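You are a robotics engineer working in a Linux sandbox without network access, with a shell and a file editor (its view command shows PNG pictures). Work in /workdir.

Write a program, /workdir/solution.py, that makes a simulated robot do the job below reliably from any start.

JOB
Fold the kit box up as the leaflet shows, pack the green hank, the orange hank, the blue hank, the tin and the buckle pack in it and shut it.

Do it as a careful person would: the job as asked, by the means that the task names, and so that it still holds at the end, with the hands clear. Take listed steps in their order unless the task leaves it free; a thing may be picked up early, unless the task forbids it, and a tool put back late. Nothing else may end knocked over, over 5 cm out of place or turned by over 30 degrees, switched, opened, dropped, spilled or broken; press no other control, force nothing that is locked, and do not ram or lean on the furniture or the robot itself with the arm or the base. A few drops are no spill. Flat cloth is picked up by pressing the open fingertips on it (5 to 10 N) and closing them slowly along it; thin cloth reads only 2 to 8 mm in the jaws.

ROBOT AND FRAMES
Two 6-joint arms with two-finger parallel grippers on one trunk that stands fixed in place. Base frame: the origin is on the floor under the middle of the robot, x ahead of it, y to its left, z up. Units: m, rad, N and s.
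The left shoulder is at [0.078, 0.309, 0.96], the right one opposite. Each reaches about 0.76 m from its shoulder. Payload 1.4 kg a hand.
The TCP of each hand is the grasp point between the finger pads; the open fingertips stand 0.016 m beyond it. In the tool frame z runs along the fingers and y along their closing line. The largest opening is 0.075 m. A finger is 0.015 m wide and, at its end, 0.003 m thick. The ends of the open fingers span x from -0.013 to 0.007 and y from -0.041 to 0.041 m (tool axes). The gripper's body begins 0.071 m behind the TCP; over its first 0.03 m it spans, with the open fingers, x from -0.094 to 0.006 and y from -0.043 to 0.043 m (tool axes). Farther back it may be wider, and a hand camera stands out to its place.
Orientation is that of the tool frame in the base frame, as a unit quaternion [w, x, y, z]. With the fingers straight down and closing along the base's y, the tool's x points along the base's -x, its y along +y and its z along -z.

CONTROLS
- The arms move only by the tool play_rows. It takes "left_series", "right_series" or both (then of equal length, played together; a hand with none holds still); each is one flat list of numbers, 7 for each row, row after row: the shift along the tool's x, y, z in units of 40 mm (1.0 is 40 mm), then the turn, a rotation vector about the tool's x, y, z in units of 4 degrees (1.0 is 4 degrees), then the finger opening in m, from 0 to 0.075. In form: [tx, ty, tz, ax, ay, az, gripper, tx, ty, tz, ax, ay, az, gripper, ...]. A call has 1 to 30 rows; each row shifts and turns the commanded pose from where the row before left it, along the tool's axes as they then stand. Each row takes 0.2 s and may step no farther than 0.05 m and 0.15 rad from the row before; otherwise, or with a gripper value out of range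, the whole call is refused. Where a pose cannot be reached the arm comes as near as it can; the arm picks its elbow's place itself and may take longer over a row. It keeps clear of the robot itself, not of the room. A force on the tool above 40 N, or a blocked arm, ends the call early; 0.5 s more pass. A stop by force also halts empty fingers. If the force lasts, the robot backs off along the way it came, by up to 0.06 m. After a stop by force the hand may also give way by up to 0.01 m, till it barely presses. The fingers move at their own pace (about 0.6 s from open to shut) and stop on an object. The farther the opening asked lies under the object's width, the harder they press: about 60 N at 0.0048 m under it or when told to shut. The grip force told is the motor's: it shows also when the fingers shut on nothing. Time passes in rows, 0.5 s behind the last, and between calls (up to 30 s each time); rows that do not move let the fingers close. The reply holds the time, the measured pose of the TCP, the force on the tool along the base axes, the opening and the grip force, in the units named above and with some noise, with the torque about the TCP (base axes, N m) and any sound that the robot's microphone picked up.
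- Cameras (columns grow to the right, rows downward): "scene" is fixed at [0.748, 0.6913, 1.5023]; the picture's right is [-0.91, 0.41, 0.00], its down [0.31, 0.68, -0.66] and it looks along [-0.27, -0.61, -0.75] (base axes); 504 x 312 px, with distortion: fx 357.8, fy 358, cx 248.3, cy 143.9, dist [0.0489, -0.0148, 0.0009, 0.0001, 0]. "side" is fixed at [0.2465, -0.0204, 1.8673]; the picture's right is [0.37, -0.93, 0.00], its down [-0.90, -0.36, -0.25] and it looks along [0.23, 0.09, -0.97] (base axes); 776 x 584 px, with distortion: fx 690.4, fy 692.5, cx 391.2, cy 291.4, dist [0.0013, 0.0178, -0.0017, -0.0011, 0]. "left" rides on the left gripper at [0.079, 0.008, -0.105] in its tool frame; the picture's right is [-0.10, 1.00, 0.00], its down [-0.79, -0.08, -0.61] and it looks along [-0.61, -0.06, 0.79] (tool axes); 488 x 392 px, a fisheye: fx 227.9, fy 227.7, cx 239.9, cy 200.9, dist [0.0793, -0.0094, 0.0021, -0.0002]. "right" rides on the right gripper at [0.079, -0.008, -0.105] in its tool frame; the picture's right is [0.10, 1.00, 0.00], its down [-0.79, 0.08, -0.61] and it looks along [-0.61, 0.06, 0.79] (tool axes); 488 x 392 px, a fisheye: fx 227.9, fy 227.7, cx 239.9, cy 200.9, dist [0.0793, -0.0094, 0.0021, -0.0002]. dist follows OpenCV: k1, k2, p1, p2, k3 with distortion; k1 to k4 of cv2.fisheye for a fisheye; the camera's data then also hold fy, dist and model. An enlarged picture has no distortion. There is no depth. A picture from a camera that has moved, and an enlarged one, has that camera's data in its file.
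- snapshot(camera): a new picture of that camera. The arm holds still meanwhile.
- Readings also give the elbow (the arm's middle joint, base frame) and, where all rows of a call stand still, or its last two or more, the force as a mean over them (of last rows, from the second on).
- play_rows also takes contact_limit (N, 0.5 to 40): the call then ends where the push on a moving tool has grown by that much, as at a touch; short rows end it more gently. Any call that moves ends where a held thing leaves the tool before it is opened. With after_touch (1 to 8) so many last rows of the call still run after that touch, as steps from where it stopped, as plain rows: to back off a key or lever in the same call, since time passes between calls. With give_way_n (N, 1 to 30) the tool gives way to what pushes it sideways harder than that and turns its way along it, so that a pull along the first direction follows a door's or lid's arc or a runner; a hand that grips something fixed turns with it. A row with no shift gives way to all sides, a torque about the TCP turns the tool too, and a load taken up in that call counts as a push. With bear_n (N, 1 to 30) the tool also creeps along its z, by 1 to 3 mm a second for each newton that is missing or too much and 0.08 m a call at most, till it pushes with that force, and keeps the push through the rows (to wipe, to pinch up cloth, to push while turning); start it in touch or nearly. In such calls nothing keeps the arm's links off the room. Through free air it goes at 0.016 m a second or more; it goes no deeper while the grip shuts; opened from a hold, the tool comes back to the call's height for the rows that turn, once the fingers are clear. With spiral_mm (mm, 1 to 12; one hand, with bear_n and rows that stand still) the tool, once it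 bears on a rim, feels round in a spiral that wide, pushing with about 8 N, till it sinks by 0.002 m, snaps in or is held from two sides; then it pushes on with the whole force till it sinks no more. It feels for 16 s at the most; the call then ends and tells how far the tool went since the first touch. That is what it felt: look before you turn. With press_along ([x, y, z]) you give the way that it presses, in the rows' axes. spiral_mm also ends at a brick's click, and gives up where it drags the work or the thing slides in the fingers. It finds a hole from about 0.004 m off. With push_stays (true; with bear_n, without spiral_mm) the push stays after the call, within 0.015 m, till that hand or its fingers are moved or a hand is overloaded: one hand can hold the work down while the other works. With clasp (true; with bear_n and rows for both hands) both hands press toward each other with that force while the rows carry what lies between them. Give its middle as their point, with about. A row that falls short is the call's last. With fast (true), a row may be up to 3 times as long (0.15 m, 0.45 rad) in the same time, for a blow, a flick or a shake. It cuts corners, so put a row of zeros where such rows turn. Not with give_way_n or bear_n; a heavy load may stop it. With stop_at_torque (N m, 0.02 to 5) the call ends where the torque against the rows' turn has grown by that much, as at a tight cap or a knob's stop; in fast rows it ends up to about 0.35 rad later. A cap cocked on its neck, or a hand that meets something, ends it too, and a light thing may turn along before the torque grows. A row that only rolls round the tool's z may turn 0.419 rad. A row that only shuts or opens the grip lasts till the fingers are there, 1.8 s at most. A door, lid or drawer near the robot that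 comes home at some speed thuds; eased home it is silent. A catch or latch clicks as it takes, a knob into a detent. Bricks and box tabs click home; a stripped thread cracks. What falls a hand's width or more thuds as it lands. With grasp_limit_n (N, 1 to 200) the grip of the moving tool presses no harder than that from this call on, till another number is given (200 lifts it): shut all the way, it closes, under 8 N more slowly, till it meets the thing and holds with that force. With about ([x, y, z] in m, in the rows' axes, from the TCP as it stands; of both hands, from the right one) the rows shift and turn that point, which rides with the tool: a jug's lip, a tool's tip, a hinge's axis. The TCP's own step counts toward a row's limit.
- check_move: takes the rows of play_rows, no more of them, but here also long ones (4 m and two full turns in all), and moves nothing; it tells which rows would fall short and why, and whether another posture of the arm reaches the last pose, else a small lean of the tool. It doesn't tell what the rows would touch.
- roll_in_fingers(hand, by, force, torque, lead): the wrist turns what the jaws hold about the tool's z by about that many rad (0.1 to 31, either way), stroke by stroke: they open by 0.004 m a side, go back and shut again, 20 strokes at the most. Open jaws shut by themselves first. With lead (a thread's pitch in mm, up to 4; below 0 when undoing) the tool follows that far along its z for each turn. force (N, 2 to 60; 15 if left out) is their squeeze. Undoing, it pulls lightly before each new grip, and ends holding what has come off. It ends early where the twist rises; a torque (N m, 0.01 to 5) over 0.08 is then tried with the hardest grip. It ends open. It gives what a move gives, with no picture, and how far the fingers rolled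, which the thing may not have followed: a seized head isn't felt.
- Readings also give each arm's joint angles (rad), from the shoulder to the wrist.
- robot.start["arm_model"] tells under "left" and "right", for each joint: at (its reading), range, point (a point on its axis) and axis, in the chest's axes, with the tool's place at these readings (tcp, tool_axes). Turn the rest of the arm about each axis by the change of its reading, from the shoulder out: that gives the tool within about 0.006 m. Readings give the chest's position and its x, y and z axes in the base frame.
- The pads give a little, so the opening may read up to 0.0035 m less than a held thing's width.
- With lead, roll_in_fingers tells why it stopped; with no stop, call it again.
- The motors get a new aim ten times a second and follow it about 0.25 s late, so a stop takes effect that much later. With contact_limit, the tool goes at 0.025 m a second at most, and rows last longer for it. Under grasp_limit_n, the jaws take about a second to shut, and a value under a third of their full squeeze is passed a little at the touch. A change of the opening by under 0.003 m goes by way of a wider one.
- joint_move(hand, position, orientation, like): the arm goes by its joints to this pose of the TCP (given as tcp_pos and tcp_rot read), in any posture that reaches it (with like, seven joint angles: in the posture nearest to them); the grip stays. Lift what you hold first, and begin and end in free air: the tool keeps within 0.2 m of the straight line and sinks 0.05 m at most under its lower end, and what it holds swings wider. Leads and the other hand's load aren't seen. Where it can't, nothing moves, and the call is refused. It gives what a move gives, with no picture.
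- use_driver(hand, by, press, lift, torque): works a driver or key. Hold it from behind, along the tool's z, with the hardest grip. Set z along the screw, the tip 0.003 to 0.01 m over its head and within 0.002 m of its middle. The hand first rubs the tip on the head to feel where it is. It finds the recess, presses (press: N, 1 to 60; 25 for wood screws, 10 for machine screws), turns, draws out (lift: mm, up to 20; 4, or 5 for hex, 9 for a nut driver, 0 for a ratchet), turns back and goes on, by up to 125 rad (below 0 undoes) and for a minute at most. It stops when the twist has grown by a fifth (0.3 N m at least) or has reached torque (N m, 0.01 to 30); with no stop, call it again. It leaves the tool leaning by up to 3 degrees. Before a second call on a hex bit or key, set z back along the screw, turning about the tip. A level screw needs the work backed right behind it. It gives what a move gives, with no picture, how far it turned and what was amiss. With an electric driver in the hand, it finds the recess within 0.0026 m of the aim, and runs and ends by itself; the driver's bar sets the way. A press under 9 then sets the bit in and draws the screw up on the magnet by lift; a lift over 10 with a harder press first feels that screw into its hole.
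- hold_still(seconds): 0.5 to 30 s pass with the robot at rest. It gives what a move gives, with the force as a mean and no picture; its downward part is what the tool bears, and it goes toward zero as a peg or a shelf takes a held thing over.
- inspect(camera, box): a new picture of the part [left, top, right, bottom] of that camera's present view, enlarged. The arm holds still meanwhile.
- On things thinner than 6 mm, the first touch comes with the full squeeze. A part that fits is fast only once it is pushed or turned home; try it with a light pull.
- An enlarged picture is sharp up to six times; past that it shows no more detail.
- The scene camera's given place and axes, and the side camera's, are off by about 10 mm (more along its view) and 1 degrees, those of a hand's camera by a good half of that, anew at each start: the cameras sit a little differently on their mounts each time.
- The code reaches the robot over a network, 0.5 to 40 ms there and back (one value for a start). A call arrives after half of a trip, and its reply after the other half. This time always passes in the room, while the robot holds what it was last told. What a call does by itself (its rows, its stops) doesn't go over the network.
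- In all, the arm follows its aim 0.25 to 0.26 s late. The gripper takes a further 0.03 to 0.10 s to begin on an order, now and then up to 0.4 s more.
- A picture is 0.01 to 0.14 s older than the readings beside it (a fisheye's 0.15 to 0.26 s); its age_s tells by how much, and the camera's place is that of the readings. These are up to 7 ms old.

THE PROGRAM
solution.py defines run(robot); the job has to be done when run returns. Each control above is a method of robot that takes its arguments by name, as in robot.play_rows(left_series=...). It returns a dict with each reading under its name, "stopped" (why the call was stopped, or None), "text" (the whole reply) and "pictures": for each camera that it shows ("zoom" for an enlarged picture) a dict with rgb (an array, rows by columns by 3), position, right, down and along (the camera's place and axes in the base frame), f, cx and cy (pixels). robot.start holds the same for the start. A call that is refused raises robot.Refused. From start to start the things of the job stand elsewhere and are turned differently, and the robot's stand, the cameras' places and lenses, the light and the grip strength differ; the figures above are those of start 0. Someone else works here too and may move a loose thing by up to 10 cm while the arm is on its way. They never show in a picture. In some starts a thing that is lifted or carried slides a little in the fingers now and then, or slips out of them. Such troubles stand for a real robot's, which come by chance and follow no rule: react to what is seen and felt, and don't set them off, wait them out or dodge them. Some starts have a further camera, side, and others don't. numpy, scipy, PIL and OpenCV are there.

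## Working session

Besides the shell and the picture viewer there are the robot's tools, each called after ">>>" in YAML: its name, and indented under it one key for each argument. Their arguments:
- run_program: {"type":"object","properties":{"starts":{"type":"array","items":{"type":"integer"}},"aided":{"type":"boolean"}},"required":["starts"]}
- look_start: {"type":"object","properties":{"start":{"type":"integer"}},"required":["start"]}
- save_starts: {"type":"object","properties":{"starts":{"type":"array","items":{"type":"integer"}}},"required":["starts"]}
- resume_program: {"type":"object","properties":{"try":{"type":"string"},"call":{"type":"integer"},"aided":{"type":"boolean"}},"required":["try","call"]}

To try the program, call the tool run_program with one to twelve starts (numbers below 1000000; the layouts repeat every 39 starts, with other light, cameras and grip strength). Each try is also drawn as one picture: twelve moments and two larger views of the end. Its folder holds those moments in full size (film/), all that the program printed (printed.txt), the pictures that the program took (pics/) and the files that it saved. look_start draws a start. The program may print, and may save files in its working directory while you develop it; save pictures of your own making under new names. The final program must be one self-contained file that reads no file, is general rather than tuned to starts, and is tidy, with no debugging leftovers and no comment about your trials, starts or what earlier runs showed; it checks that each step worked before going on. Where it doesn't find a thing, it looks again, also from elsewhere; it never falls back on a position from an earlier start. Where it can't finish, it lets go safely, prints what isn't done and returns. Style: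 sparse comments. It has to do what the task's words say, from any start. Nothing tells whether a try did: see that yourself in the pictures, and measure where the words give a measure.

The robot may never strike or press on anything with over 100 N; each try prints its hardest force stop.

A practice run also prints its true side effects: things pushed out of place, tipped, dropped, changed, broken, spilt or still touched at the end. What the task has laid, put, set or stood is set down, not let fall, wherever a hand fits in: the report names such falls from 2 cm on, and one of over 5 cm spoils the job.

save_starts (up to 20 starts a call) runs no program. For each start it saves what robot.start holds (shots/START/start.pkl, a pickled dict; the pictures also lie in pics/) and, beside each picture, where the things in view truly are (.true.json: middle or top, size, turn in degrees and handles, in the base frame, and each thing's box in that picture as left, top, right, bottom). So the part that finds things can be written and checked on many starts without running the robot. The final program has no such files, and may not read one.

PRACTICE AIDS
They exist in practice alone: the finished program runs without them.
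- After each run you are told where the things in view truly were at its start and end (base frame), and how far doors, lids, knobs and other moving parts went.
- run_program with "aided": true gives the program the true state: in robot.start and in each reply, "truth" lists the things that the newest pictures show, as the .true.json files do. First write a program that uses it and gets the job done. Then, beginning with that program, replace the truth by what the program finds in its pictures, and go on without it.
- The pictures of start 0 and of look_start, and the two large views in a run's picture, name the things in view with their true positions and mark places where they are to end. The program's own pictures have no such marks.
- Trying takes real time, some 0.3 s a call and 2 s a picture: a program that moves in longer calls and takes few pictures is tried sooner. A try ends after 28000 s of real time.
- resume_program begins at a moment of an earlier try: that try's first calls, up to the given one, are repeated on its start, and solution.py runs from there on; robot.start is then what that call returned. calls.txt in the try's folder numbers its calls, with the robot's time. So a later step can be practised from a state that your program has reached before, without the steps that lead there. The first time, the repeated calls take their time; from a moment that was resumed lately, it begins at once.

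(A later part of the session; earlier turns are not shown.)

```bash
cd /workdir; sed -n 420,830p src/f_fold.py
```

```text
            point = E @ mm([s * 122, end * (78.3 + radius), -body]) + shift
            return fingertip(point, tool, width / 1000, E[:, 2] * force, -flip * tool[:, 1] * width / 2000)

        stand = np.clip(angles[panel.parent], 86, 95)
        sweep = [(50, stand + 4, 47, 62, 0.9, 2), (75, stand + 2, 47, 73, 0.7, 2.5), (100, 88, 46, 73, 0.45, 2),
                 (125, 86, 44, 59, 0.2, 1), (150, 86, 42, 36, 0), (178, 88, 42, 0, 0)]
        keys = [key(min(angles[name], 60) - 25, angles[panel.parent], 47, 44, 1), *(key(*row) for row in sweep)]
        keys += [key(140, 89, 38, 29, 0), key(105, 89, 36, 40, 0), key(78, 88, 36, 44, 0)]
        return [raised(keys[0], 0.055), *keys, raised(keys[-1], 0.055)]

    def sags(self, side):
        """Whether a side has to be folded over again, while its ears still allow it."""
        ear = max(map(self.angle, riders(side)[1:]))
        return ear < 40 and self.angle(side) < (76 if ear < 15 else 60)

    def at_ear(self, name, keys, fussy):
        sign = 1 if "front" in name else -1
        spots = [(0, y) for y in ((165, 110, 60) if sign > 0 else (-110, -60) if self.angle("front wall") < 15 else (-22, 10))]
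        plans = [Plan(abs(sideways) / 20 + fussy * (sideways / 20) ** 2 + abs(outward - 8 * fussy) / 40, hand,
                      partial(keys, name, flip, outward, sideways))
                 for hand in HANDS for flip in (1, -1) for outward in (0, 18, 35)
                 for sideways in (0, -10, 10, -20, 20, -28, 28)]
        plan, before = self.assisted(plans, self.blocks(name, PANELS[name].parent), spots, f"the {name}"), self.angle(name)
        self.measure(plan.hand, name, -90, 116)
        log(name, plan.hand, plan.keys.args[1:])
        if abs(self.angle(name) - before) > 20 or self.sags(PANELS[name].parent):
            raise Moved(f"the {name} stands otherwise")
        return plan.hand, plan.keys()

    def ear_left(self, hand, name, expected):
        side = PANELS[name].parent
        self.world.expect(name, expected, 10)
        self.world.unsettle(side, 4)
        self.measure(hand, name, -90, 116)
        self.trace("ear left", hand)

    def twist_ear(self, name):
        hand, keys = self.at_ear(name, self.twist_keys, 0)
        with self.touching(hand):
            self.move(hand, keys[1:5], 0.1, 0.7, rest=2, grasp_limit_n=15)
            self.trace("twist", hand)
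            self.move(hand, keys[5:], 0.15, 0.7, rest=2)
        self.ear_left(hand, name, 34)

    def sweep_ear(self, name):
        (hand, keys), pinched = self.at_ear(name, self.sweep_keys, 1.5), False
        with self.touching(hand):
            self.move(hand, keys[1:-4], 0.1, rest=22, grasp_limit_n=15)
            pinched = 0.004 < self.opening(hand) < 0.025
            self.trace("ear", hand)
            self.move(hand, keys[-4:], 0.12, rest=2)
        self.ear_left(hand, name, 97 if pinched else 50)

    def chain(self, x, front, top, inner, reach, depth=0):
        """A point on the inner wall (mm), with the front wall's three creases at these angles."""
        E, t = fold({"front wall": front, "wall top": top, "inner wall": inner}, *self.world.frame())["inner wall"]
        return E @ mm([x, -141.4 - reach, depth]) + t

    def across(self, point, slope, flip, lean, width, finger=0, force=(0, 0)):
        """A key for a hand that points toward the lid and down by slope; finger 1 is the one nearer to the lid."""
        R, a = self.world.frame()[0], rad(slope)
        closing = R @ [0, np.sin(a), np.cos(a)]
        tool = turn(closing, lean) @ axes(R @ [0, np.cos(a), -np.sin(a)], closing * flip)
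        return fingertip(point, tool, width / 1000, R @ [0, *force], closing * finger * width / 2000)

    def lift_keys(self, x, flip, lean, slope):
        """The hand pinches the inner wall and draws the front wall up by it."""
        def key(front, total, width, force=0):
            return self.across(self.chain(x, front, (total - front) / 4, (total - front) * 0.75, 30, 1.5),
                               total, flip, lean, width, 0, force * np.array([np.sin(rad(front)), np.cos(rad(front))]))

        first, last = key(0, slope, 56), key(42, 72, 50)
        keys = [key(front, slope + (95 - slope) * min(1, front / 50), 0, min(3, front / 10)) for front in range(0, 91, 15)]
        return [backed(first, 0.06), first, *keys, key(60, 85, 0), key(42, 72, 0), last, backed(last, 0.05)]

    def front_plans(self, keys, slopes, places):
        return [Plan(abs(lean) / 30 + j / 3 + i / 2, hand, partial(keys, x * flip, flip, lean, slope))
                for hand in HANDS for flip in (1, -1) for lean in (0, -15, 15, -28, 28) for j, x in enumerate(places)
                for i, slope in enumerate(slopes)]

    def lift_front(self):
        spots = [(x, y) for y in (15, 30) for x in (0, -45, 45)]
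        plans = self.front_plans(self.lift_keys, (52, 60), (0, -25, 25))
        plan = self.assisted(plans, self.blocks(*FRONT), spots, "the front wall")
        hand, keys = plan.hand, plan.keys()
        log("lift", hand, plan.keys.args)
        with self.touching(hand):
            self.move(hand, keys[1:3], 0.08, rest=4, grasp_limit_n=40)
            self.trace("pinched", None)
            self.move(hand, keys[3:9], 0.07, rest=5)
            self.trace("lift", None)
            self.move(hand, [*keys[9:-1], *keys[-2:]], 0.1, rest=2)
        for name, angle, spread in zip(FRONT, (42, 5, 22), (12, 3, 12)):
            self.world.expect(name, angle, spread)
        self.look(hand)
        self.trace("lifted", hand)

    def heel_key(self, x, flip, width, force=0, height=57):
        """The fingers straddle the front wall, and the hand's heel bears on its top."""
        B, R = self.world.frame()[0], self.across(np.zeros(3), 90, flip, 25 * flip, 0).R
        heel = R @ HEEL
        return fingertip(self.at(x + 1000 * heel @ B[:, 0], -78, height), R, width / 1000, -EZ * force, heel)

    def seat_keys(self, x, flip, *_):
        above = self.heel_key(x, flip, 34, height=62)
        return [raised(above, 0.05), above, self.heel_key(x, flip, 0, 28)]

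    def roll_keys(self, x, flip, lean, slope, rebend=False, extra=0):
        """One finger rolls the inner wall over the ears while the other keeps the front wall upright.

        With rebend, the front wall leads: that moves the bend from the first crease of its top to the second.
        """
        first, bent = self.angle("front wall"), self.bent()

        def key(front, bend, slope, span, force=(0, 0), gap=0):
            point = self.chain(x, front, bend / 5, bend * 0.8, 33, -2 - gap)
            return self.across(point, slope, flip, lean, span / np.sin(rad(slope)), 1, force)

        def behind(front, reach, width, force, gap=0):
            E, t = fold({"front wall": front}, *self.world.frame())["front wall"]
            return self.across(E @ mm([x, -81.5 - reach, -gap]) + t, slope, flip, lean, width, -1, (force, 0))

        if rebend:
            keys = [behind(first, 42, 64, 0, 14), behind(62, 42, 64, 2), behind(78, 38, 60, 5), behind(90, 34, 52, 8)]
        else:
            keys = [key(first, bent, slope, 36, gap=18), key(60, min(bent + 20, 85), slope, 44, (2, 0)),
                    key(82, np.clip(bent + 30, 68, 90), slope, 46, (3, -2)), key(87, 88, slope, 46, (3.5, -3.5))]
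        keys += [key(90, 94, 60, 37, (5, -7)), key(90, 130, 68, 33, (6, -10 - extra)), key(90, 155, 78, 23, (6, -10))]
        pinch = self.across(self.at(x, -78, 24), 88, flip, lean, 0, 0, (0, -3))
        return [backed(keys[0], 0.04), *keys, pinch, *self.seat_keys(x, flip)]

    def press_tabs(self, hand, x, flip):
        """Presses the pinched wall down till its tabs enter; as the fingers open, the whole push drives them home."""
        heel = partial(self.heel_key, x, flip)
        q = self.solve(hand, heel(0))
        force = min(28, MOST_GAP / norm(self.arms[hand].jacobian(q)[2][:3] @ self.bending(hand, q, heel(0, 1).push)))
        for grip in (13, 18, 10, 25):
            self.move(hand, [heel(0, 2, 60)], 0.06, 0.3, rest=3, grasp_limit_n=grip)
            self.move(hand, [heel(0, force)], rest=5)
            self.trace("press %.0f" % force, hand)
            self.move(hand, [heel(18, force)], rest=8)
            self.trace("open", hand)
            if self.clicked:
                for _ in range(2):
                    self.move(hand, [heel(18, 8), heel(18, force)], rest=4)
                    self.trace("again", hand)
                break
        self.move(hand, [heel(18)])

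    def roll_front(self, rebend):
        """Rolls the front wall in, or if it stands already, presses its tabs home."""
        standing = self.angle("front wall") > 80
        spots = [(x, y) for y in (25, 45, 65) for x in (0, -45, 45)]
        plans = self.front_plans(self.seat_keys if standing else partial(self.roll_keys, rebend=rebend), (55, 65), (-55, -42, -66))
        plan = self.assisted(plans, self.blocks(*FRONT, *SIDES, *EARS), spots, "the front wall")
        hand, keys = plan.hand, plan.keys()
        log("roll", hand, plan.keys.args, round(plan.cost, 2))
        pinched = standing
        with self.touching(hand):
            if standing:
                self.move(hand, keys[1:2], 0.08)
            else:
                self.move(hand, keys[1:7], 0.06, rest=1, grasp_limit_n=200)
                self.trace("roll", hand)
            if not standing and self.opening(hand) < 0.045:
                for extra in (3, 6, 9):
                    if self.pose(hand)[0][2] > keys[6].p[2] + 0.005:
                        self.move(hand, [plan.keys(extra=extra)[6]], rest=2)
                        self.trace("harder", hand)
                self.move(hand, keys[7:9], 0.06, rest=5)
                self.trace("pinch", hand)
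                pinched = 0.005 < self.opening(hand) < 0.012 and self.pose(hand)[0][2] < keys[8].p[2] + 0.015
            if pinched:
                self.press_tabs(hand, *plan.keys.args[:2])
            back = keys[1::-1] if standing else keys[-2:-4:-1] if self.clicked else keys[5::-1]
            self.move(hand, [raised(key, 0.004) for key in back], 0.1, rest=2)
        shut = {name: (89, 1.5) for name in (*FRONT, *SIDES, *EARS[:2])}
        sprung = dict(zip(FRONT, ((48, 10), (30 if pinched else 8, 8), (65, 12))))
        self.go({hand: self.overlook(hand, -110, 140)})
        self.decide(hand, [shut] if self.clicked else [shut, sprung] if pinched else [sprung])
        self.trace("rolled", hand)

    def overlook(self, hand, y, height):
        """The key from which a hand's camera looks down on the box at this place along it (mm)."""
        tilts = [turn(EY, -pitch) for pitch in (0, 8, 16, 24)]
        keys = [Key(self.at(0, y, 0) + E @ mm([12, 0, height]), E @ DOWN, OPEN) for E in tilts]
        return next((key for key in keys if self.rate(hand, [key], self.furniture)[1] > 0.2), keys[-1])

    def decide(self, hand, outcomes):
        """Takes on the outcome, given as creases' angles and spreads, that a new picture bears out best."""
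        world, view, results = self.world, self.view(hand), []
        start = world.x, world.P
        for outcome in outcomes:
            world.x, world.P = start[0].copy(), start[1].copy()
            for name, (angle, spread) in outcome.items():
                world.expect(name, angle, spread)
            results.append((world.fit(view) + np.dot(world.overlap(view), (-3, 2)), world.x, world.P))
        log("decide", [round(r[0], 3) for r in results], [[round(world.angles(r[1][BOX:])[n]) for n in outcomes[0]][:2] for r in results])
        _, world.x, world.P = max(results, key=lambda result: result[0])
        self.look(hand, view)

    def lid_point(self, x, back, lid, y, depth=0, panel="lid", **angles):
        E, t = fold({**self.world.angles(), "back wall": back, "lid": lid, **angles}, *self.world.frame())[panel]
        return E @ mm([x, y, depth]) + t

    def raise_keys(self, s, flip, lean):
        """The hand pinches a wing and draws the lid up by it, keeping it taut."""
        R, wing = self.world.frame()[0], "left wing" if s < 0 else "right wing"

        def key(back, width, pull=0.0):
            tool = R @ turn(EX, lean + back / 3) @ axes(-EZ, flip * EX)
            return fingertip(self.lid_point(s * 113, back, 0, 228, 1.5, wing), tool, width,
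                             R @ turn(EX, back) @ [0, pull, pull / 2])

        first, last = key(self.world.angles()["back wall"], 0.045), key(35, 0.04)
        keys = [key(back, 0.0, pull) for back, pull in ((20, 4), (40, 4), (55, 4), (70, 3), (50, 0), (35, 0))]
        return [backed(first, 0.05), first, first._replace(width=0.0), *keys, last, backed(last, 0.05)]

    def raise_lid(self):
        """Gives the hand that drew the lid up, and whether the tray stayed flat meanwhile."""
        plans = [Plan(abs(lean + 10) / 30, hand, partial(self.raise_keys, s, flip, lean))
                 for hand in HANDS for s in (-1, 1) for flip in (1, -1) for lean in (5, -10, -25)]
        spots = [(0, -22), (-45, -22), (45, -22), (0, 10)]
        plan = self.assisted(plans, self.blocks(*LID), spots, "the lid")
        hand, keys, flat = plan.hand, plan.keys(), False
        log("raise", hand, plan.keys.args)
        with self.touching(hand):
            self.move(hand, keys[1:3], rest=4, grasp_limit_n=40)
            level = self.tip(other(hand))[2]
            self.move(hand, keys[3:7], 0.12, rest=10)
            flat = self.tip(other(hand))[2] < level + 0.006
            self.trace("up %s" % flat, None)
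            self.move(hand, keys[7:], 0.15 if flat else 0.06, rest=2)
        self.world.expect("back wall", 20 if flat else 7, 8)
        self.world.expect("lid", 0, 5)
        self.look(hand)
        return hand, flat

    def astride(self, flip, lean, tilt):
        """A hand whose fingers close along the box, its wrist tilted away from the front."""
        return self.world.frame()[0] @ turn(EX, -tilt) @ turn(EY, lean) @ axes(-EZ, flip * EY)

    def corner_key(self, x, flip, lean, total, press=3.5, forward=0.0):
        """One finger presses on the lid; the other, behind the back wall, keeps the box from sliding."""
        B, R = self.world.frame()[0], self.astride(flip, lean, np.interp(total, (138, 147, 153, 180), (25, 33, 35, 10.5)))
        point = self.lid_point(x, 90, total - 90, np.interp(total, (147, 152, 180), (189, 196, 199)))
        width = OPEN if total < 150 else 0.066
        half = R[:, 1] * flip * (width + 0.003) / 2
        key = fingertip(point, R, width, B @ turn(EX, total) @ EZ * press, -half)
        return key._replace(push=key.push + fingertip(point, R, width, -B[:, 1] * forward, half).push)

    def push_keys(self, x, flip, lean, tilt):
        """The shut fingers push the lid over from behind; a lid that is bent already, close to its crease."""
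        angles, B, R = self.world.angles(), self.world.frame()[0], self.astride(flip, lean, tilt)
        start = angles["back wall"] + angles["lid"]
        reach, shift, end, push = (155, 50, 96 + angles["lid"], 4) if angles["lid"] > 20 else (240, 80, 110, 2.5)

        def key(total, bend=25, gap=0.0, force=push):
            back = min(total - angles["lid"], 90)
            edge, tip = (self.lid_point(x, back, total - back, y, 0, "flap", flap=angles["flap"] + bend) for y in (288, 333))
            beside = abreast(edge + R[:, 2] * min(0.04, edge[2] - TABLE - 0.015), R, [edge, tip], B[:, 1])
            share = np.clip((total - shift) / 30, 0, 1)
            point = beside * (1 - share) + self.lid_point(x, back, total - back, reach) * share + B[:, 1] * gap
            return fingertip(point, R, 0.0, B @ turn(EX, max(total, 60)) @ EZ * force)

        first = key(start, 0, 0.018, 0)
        keys = [backed(first, 0.09), first, *map(key, np.linspace(start, end, 8))]
        for total, y in ((max(124, end), 208), (max(135, end), 189)):
            keys.append(fingertip(self.lid_point(x, 90, total - 90, y), R, 0.0, B @ turn(EX, total) @ EZ * 3))
        return keys + [self.corner_key(x, flip, lean, *row) for row in ((135, 3), (153, 3.5, 6), (180, 10))]

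    def tuck_keys(self, x, R, total=154, flap=58, force=5.5):
        """The shut fingers hold the tray by its front wall; then they fold the flap in and draw it down."""
        B = self.world.frame()[0]

        def on_flap(angle, push=0.0, gap=0):
            point = self.lid_point(x, 90, total - 90, 323, -2 - gap, "flap", flap=angle)
            return fingertip(point, R, 0.0, unit(self.at(x, 81.5, 54.5) - point) * push)

        def at(y, z, push=(0, 0)):
            return fingertip(self.at(x, y, z), R, 0.0, B @ [0, *push])

        keys = [at(-80, 57, (4, -18)), at(-81, 62), at(-140, 105)]
        keys += [on_flap(flap, 0, 15), on_flap(flap), on_flap(80, 3), on_flap(102, force)]
        return keys + [at(-68, 57, (force - 1, -1)), at(-75, 63), at(-95, 70), keys[2]]

    def lid_plans(self):
        """One hand's way to hold the tray and tuck the flap, and the other's to push the lid over."""
        B, blocks, found = self.world.frame()[0], self.blocks(*LID), []
        tucks = [Plan(abs(lean - 33) / 30 + abs(x) / 100 + abs(way) / 80 + abs(np.sin(rad(yaw))), hand,
                      partial(self.tuck_keys, x, B @ upright(yaw, lean, turn(EZ, way) @ -EY)))
                 for hand in HANDS for x in (0, -30, 30) for lean in (25, 33, 42) for way in (0, -30, 30)
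                 for yaw in (0, -30, 30, 150, 180, 210)]
        for tuck, Q in itertools.islice(self.ranked(tucks, blocks), 12):
            hand, x = other(tuck.hand), tuck.keys.args[0]
            pushes = [Plan(abs(tilt - 25) / 30 + abs(lean) / 30 + abs(shift) / 50, hand,
                           partial(self.push_keys, x + shift, flip, lean, tilt))
                      for shift in (0, -25, 25) for flip in (1, -1) for lean in (0, -12, 12, -24, 24) for tilt in (25, 12, 0)]
            for push, _ in itertools.islice(self.ranked(pushes, blocks, Q[:, [0] * 13 + [6, 7]]), 1):
                found.append((tuck, push))
            if len(found) == 2:
                break
        if not found:
            raise OutOfReach("no way to reach the lid with both hands")
        return min(found, key=lambda plans: sum(plan.cost for plan in plans))

    def hold_ridge(self, plan):
        """Presses on the top of the front wall; where the fingers slip off it, they try a little farther over."""
        hand, (B, t), shift = plan.hand, self.world.frame(), 0.0
        for _ in range(4):
            pressed = plan.keys()[0]
            pressed = pressed._replace(p=pressed.p + B[:, 1] * shift)
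            self.move(hand, [raised(pressed, 0.008)], 0.15, rest=1)
            self.settle(hand)
            self.move(hand, [*landing(pressed)[2:], pressed], rest=2)
            self.trace("hold", None)
            _, y, z = B.T @ (self.tip(hand) - t)
            if z > 0.0485:
                return
            shift -= np.sign(y + 0.079) * 0.0035
            self.let_go(hand)
        raise Trouble("the fingers find no hold on the front wall")

    def fingers(self, hand):
        """Both fingertips in the box's frame, the one nearer to its front first."""
        (B, t), closing = self.world.frame(), self.pose(hand)[1][:, 1]
        tips = (self.tip(hand) + np.outer((-0.5, 0.5), closing) * (self.opening(hand) + 0.003) - t) @ B
        return tips[tips[:, 1].argsort()]

    def lid_angle(self, hand):
        """The lid's slope, as told by the finger that rests on it."""
        _, y, z = self.fingers(hand)[0]
        return deg(np.arctan2(z - 0.0545, y - 0.0815)) % 360

    def tuck_flap(self, tuck, push, force):
        """Folds the flap behind the front wall and draws it down; tells whether it went in."""
        front, rear, corner = tuck.hand, push.hand, partial(self.corner_key, *push.keys.args[:3])

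        def both(keys, speed, before, after):
            ours = self.line(front, keys, speed)
            theirs = self.steps(rear, [corner(*row) for row in np.linspace(before, after, len(ours) + 1)[1:]])
            self.play({front: ours + ours[-1:] * 2, rear: theirs})

        def depth():
            return self.fingers(rear)[1, 1] - self.fingers(front)[:, 1].mean()

        self.move(rear, [corner(153)], 0.04, rest=2)
        self.trace("lower %.0f %s" % (self.lid_angle(rear), self.fingers(rear).round(3)[:, 1:].ravel()), None)
        if self.lid_angle(rear) > 162:
            return True
        self.world.expect("back wall", 89, 3)
        self.world.expect("lid", self.lid_angle(rear) - 89, 4)
        self.world.unsettle("flap", 6)
        self.world.fit(self.view(front))
        keys = partial(tuck.keys, np.clip(self.lid_angle(rear), 148, 160), np.clip(self.angle("flap"), 22, 70))
        self.move(front, keys()[3:5], 0.08)
        both(keys(force)[5:7], 0.03, (153, 3.5, 0), (154, 3.5, force))
        while depth() > 0.152 and force < 12:
            self.trace("short %.0f %.1f" % (self.lid_angle(rear), depth() * 1e3), None)
            force += 2
            both(keys(force)[6:7], 0.03, (154, 3.5, force), (154, 3.5, force))
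        self.trace("in %.0f %.1f" % (self.lid_angle(rear), depth() * 1e3), None)
        both(keys(force)[7:8], 0.02, (154, 3.5, force), (167, 4.5, force))
        self.trace("down %.0f %.1f" % (self.lid_angle(rear), depth() * 1e3), None)
        if depth() > 0.155 or self.lid_angle(rear) < 163:
            both([keys(3)[6], keys()[3]], 0.04, (167, 3, force), (153, 3, -2))
            return False
        both(keys()[8:9], 0.01, (167, 4.5, force), (175, 8, 0))
        self.trace("tucked %.0f" % self.lid_angle(rear), None)
        self.move(front, keys()[9:])
        return True

    def press_lid(self, push):
        """Presses the lid down; a wing that comes down on something works it aside as it is pressed again."""
        corner = partial(self.corner_key, *push.keys.args[:3])
        for force in (12, 15, 18, 18, 18, 18):
            self.move(push.hand, [corner(181, force)], 0.03, rest=4)
            self.trace("pressed %.1f" % self.lid_angle(push.hand), None)
            if self.lid_angle(push.hand) > 180:
                return self.wait(3)
            self.move(push.hand, [corner(160, 0)], 0.06, rest=2)

    def shut_lid(self):
        tuck, push = self.lid_plans()
        front, rear = self.adopt(tuck).hand, self.adopt(push).hand
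        log("lid", front, round(tuck.cost, 2), tuck.keys.args[0], round(push.cost, 2), push.keys.args[0])
        self.go({front: raised(tuck.keys()[0], 0.06), rear: push.keys()[0]})
        self.check(rear)
        self.check(front)
        self.vet(front, tuck.keys())
        self.vet(rear, push.keys())
        with self.touching(rear):
            self.hold_ridge(tuck)
            self.move(rear, push.keys()[1:-3], 0.1)
            self.trace("pushed", None)
            self.move(rear, push.keys()[-3:-2], 0.03, rest=1)
            self.trace("opened %s" % self.fingers(rear).round(3)[:, 1:].ravel(), None)
            self.move(front, tuck.keys()[1:3], 0.15)
            self.move(rear, [self.corner_key(*push.keys.args[:3], 147), self.corner_key(*push.keys.args[:3], 149)], 0.06)
            if any(self.tuck_flap(tuck, push, force) for force in (5.5, 7.5, 9.5)):
                self.press_lid(push)
            self.let_go(rear)
        self.go({rear: self.parked(rear), front: tuck.keys()[2]})
        shut = {**{name: (89, 2) for name in LID}, "lid": (88, 6)}
        ajar = [{"back wall": (back, 12), "lid": (lid, 15), "flap": (flap, 10)}
                for back, lid in ((50, 45), (80, 65)) for flap in (60, 25)]
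        self.decide(front, [shut, *ajar])
        self.trace("done", None)
```

```bash
cd /workdir; grep -n -A40 "^pack green" runs/113_start1127/log.txt | cut -c1-220 | head -70; cat dev/fullrun.py
```

```text
273:pack green hank right 0.19 (0, 1, 0, 0, 0, 0) 0.15 ((-62, 4), 90, 1, np.int64(0), 0)
274-spot green hank 0.96 [ 0.26 -0.27] 75
275-583 grip R tip -157 -226 0 | miss 2 2 2 | F -2 0 5 | w 20.0 g 17 {'left front ear': 90, 'lid flap': 58, 'front wall': 90, 'inner wall': 91, 'wall top': 88, 'left side': 89, 'left lid wing': 91, 'lid': -1, 'right fron
276-  look 103 right 0.74 {'front wall': 90, 'wall top': 89, 'inner wall': 90, 'back wall': 18, 'flap': 58, 'left side': 90, 'left front ear': 90, 'left back ear': 96, 'left wing': 95, 'right side': 90, 'right front ear'
277-588 carried R tip -62 6 90 | miss 1 -2 4 | F 0 1 0 | w 17.0 g 18 {'left side': 89, 'left back ear': 94, 'left front ear': 90, 'wall top': 88, 'inner wall': 91, 'front wall': 90, 'back wall': 18, 'right back ear': 94,
278-WHY ['stopped in row 4 (right hand): the held thing left the tool; the commanded pose is now the measured one']
279-TROUBLE pack the things stopped in row 4 (right hand): the held thing left the tool; the commanded pose is now the measured one
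280-  look 104 right 0.95 {'front wall': 90, 'wall top': 89, 'inner wall': 90, 'back wall': 17, 'flap': 57, 'left side': 90, 'left front ear': 90, 'left back ear': 96, 'left wing': 102, 'right side': 90, 'right front ear
281-  look 105 right 0.90 {'front wall': 90, 'wall top': 89, 'inner wall': 90, 'back wall': 17, 'flap': 57, 'left side': 90, 'left front ear': 90, 'left back ear': 96, 'left wing': 103, 'right side': 90, 'right front ear
282-spot green hank 0.38 [ 0.334 -0.016] 63
283-  look 106 right 0.97 {'front wall': 90, 'wall top': 89, 'inner wall': 90, 'back wall': 17, 'flap': 57, 'left side': 90, 'left front ear': 90, 'left back ear': 96, 'left wing': 102, 'right side': 90, 'right front ear
284-spot green hank 0.26 [ 0.334 -0.018] 63
285-TROUBLE pack the things the green hank was not found
286-  look 107 right 0.94 {'front wall': 90, 'wall top': 89, 'inner wall': 90, 'back wall': 17, 'flap': 58, 'left side': 90, 'left front ear': 90, 'left back ear': 96, 'left wing': 107, 'right side': 90, 'right front ear
287-  look 108 right 0.90 {'front wall': 90, 'wall top': 89, 'inner wall': 90, 'back wall': 17, 'flap': 58, 'left side': 90, 'left front ear': 90, 'left back ear': 96, 'left wing': 105, 'right side': 90, 'right front ear
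288-spot green hank 0.37 [ 0.334 -0.016] 63
289-  look 109 right 0.97 {'front wall': 90, 'wall top': 89, 'inner wall': 90, 'back wall': 17, 'flap': 58, 'left side': 90, 'left front ear': 90, 'left back ear': 96, 'left wing': 105, 'right side': 90, 'right front ear
290-spot green hank 0.25 [0.334 0.018] 96
291-TROUBLE pack the things the green hank was not found
292-  look 110 right 0.94 {'front wall': 90, 'wall top': 89, 'inner wall': 90, 'back wall': 17, 'flap': 58, 'left side': 90, 'left front ear': 90, 'left back ear': 96, 'left wing': 110, 'right side': 90, 'right front ear
293-  look 111 right 0.90 {'front wall': 90, 'wall top': 89, 'inner wall': 90, 'back wall': 17, 'flap': 58, 'left side': 90, 'left front ear': 90, 'left back ear': 96, 'left wing': 107, 'right side': 90, 'right front ear
294-spot green hank 0.35 [ 0.334 -0.016] 63
295-  look 112 right 0.97 {'front wall': 90, 'wall top': 89, 'inner wall': 90, 'back wall': 17, 'flap': 58, 'left side': 90, 'left front ear': 90, 'left back ear': 96, 'left wing': 107, 'right side': 90, 'right front ear
296-spot green hank 0.26 [0.334 0.016] 99
297-TROUBLE pack the things the green hank was not found
298-  look 113 right 0.94 {'front wall': 90, 'wall top': 89, 'inner wall': 90, 'back wall': 16, 'lid': 1, 'flap': 58, 'left side': 90, 'left front ear': 90, 'left back ear': 96, 'left wing': 107, 'right side': 90, 'right
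299-  look 114 right 0.90 {'front wall': 90, 'wall top': 89, 'inner wall': 90, 'back wall': 16, 'lid': 1, 'flap': 58, 'left side': 90, 'left front ear': 90, 'left back ear': 96, 'left wing': 108, 'right side': 90, 'right
300-spot green hank 0.37 [ 0.334 -0.016] 63
301-  look 115 right 0.97 {'front wall': 90, 'wall top': 89, 'inner wall': 90, 'back wall': 16, 'lid': 1, 'flap': 57, 'left side': 90, 'left front ear': 90, 'left back ear': 96, 'left wing': 108, 'right side': 90, 'right
302-spot green hank 0.26 [0.334 0.014] 99
303-TROUBLE pack the things the green hank was not found
304-  look 116 right 0.94 {'front wall': 90, 'wall top': 89, 'inner wall': 90, 'back wall': 16, 'lid': 1, 'flap': 58, 'left side': 90, 'left front ear': 90, 'left back ear': 96, 'left wing': 104, 'right side': 90, 'right
305-pack orange hank right 0.22 (0, 1, 0, 0, 0, 0) 0.1 ((-62, 4), 90, 1, np.int64(0), 0)
306-spot orange hank 0.88 [ 0.406 -0.296] 96
307-689 grip R tip -12 -250 0 | miss 2 1 2 | F 0 1 1 | w 27.5 g 18 {'front wall': 90, 'inner wall': 91, 'wall top': 88, 'left front ear': 90, 'lid flap': 58, 'right front ear': 90, 'left lid wing': 91, 'lid': -1, 'left s
308-  look 117 right 0.66 {'front wall': 90, 'wall top': 89, 'inner wall': 90, 'back wall': 16, 'lid': 1, 'flap': 58, 'left side': 90, 'left front ear': 90, 'left back ear': 96, 'left wing': 104, 'right side': 90, 'right
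309-693 carried R tip -64 6 92 | miss 2 -1 2 | F 1 0 1 | w 27.5 g 18 {'left side': 89, 'left back ear': 88, 'left front ear': 90, 'wall top': 88, 'inner wall': 91, 'front wall': 90, 'back wall': 18, 'right back ear': 94,
310-699 down R tip -60 0 27 | miss -2 4 -23 | F -0 -2 16 | w 27.5 g 18 {'left side': 89, 'left front ear': 90, 'left back ear': 80, 'inner wall': 91, 'wall top': 88, 'front wall': 90, 'back wall': 18, 'right front ear': 
311-701 KEEP orange hank L tip -84 368 217 | miss 3 -1 -3 | F 2 -0 0 | w 75.0 g 0 R tip -60 5 110 | miss -2 -1 4 | F 0 0 -2 | w 38.7 g 0 {'left side': 89, 'wall top': 88, 'left back ear': 79, 'left front ear': 90, 'inner
312-keep KEEP orange hank t 701.4 call 606
313-pack blue hank left 0.22 (0, -1, 0, 0, 0, 0) 0.24 ((-25, 4), 90, -1, np.int64(0), 0)
exec(open('/workdir/dev/h.py').read())
def run(robot):
    attempt(Dev(Count(robot,0)),*STEPS)
```

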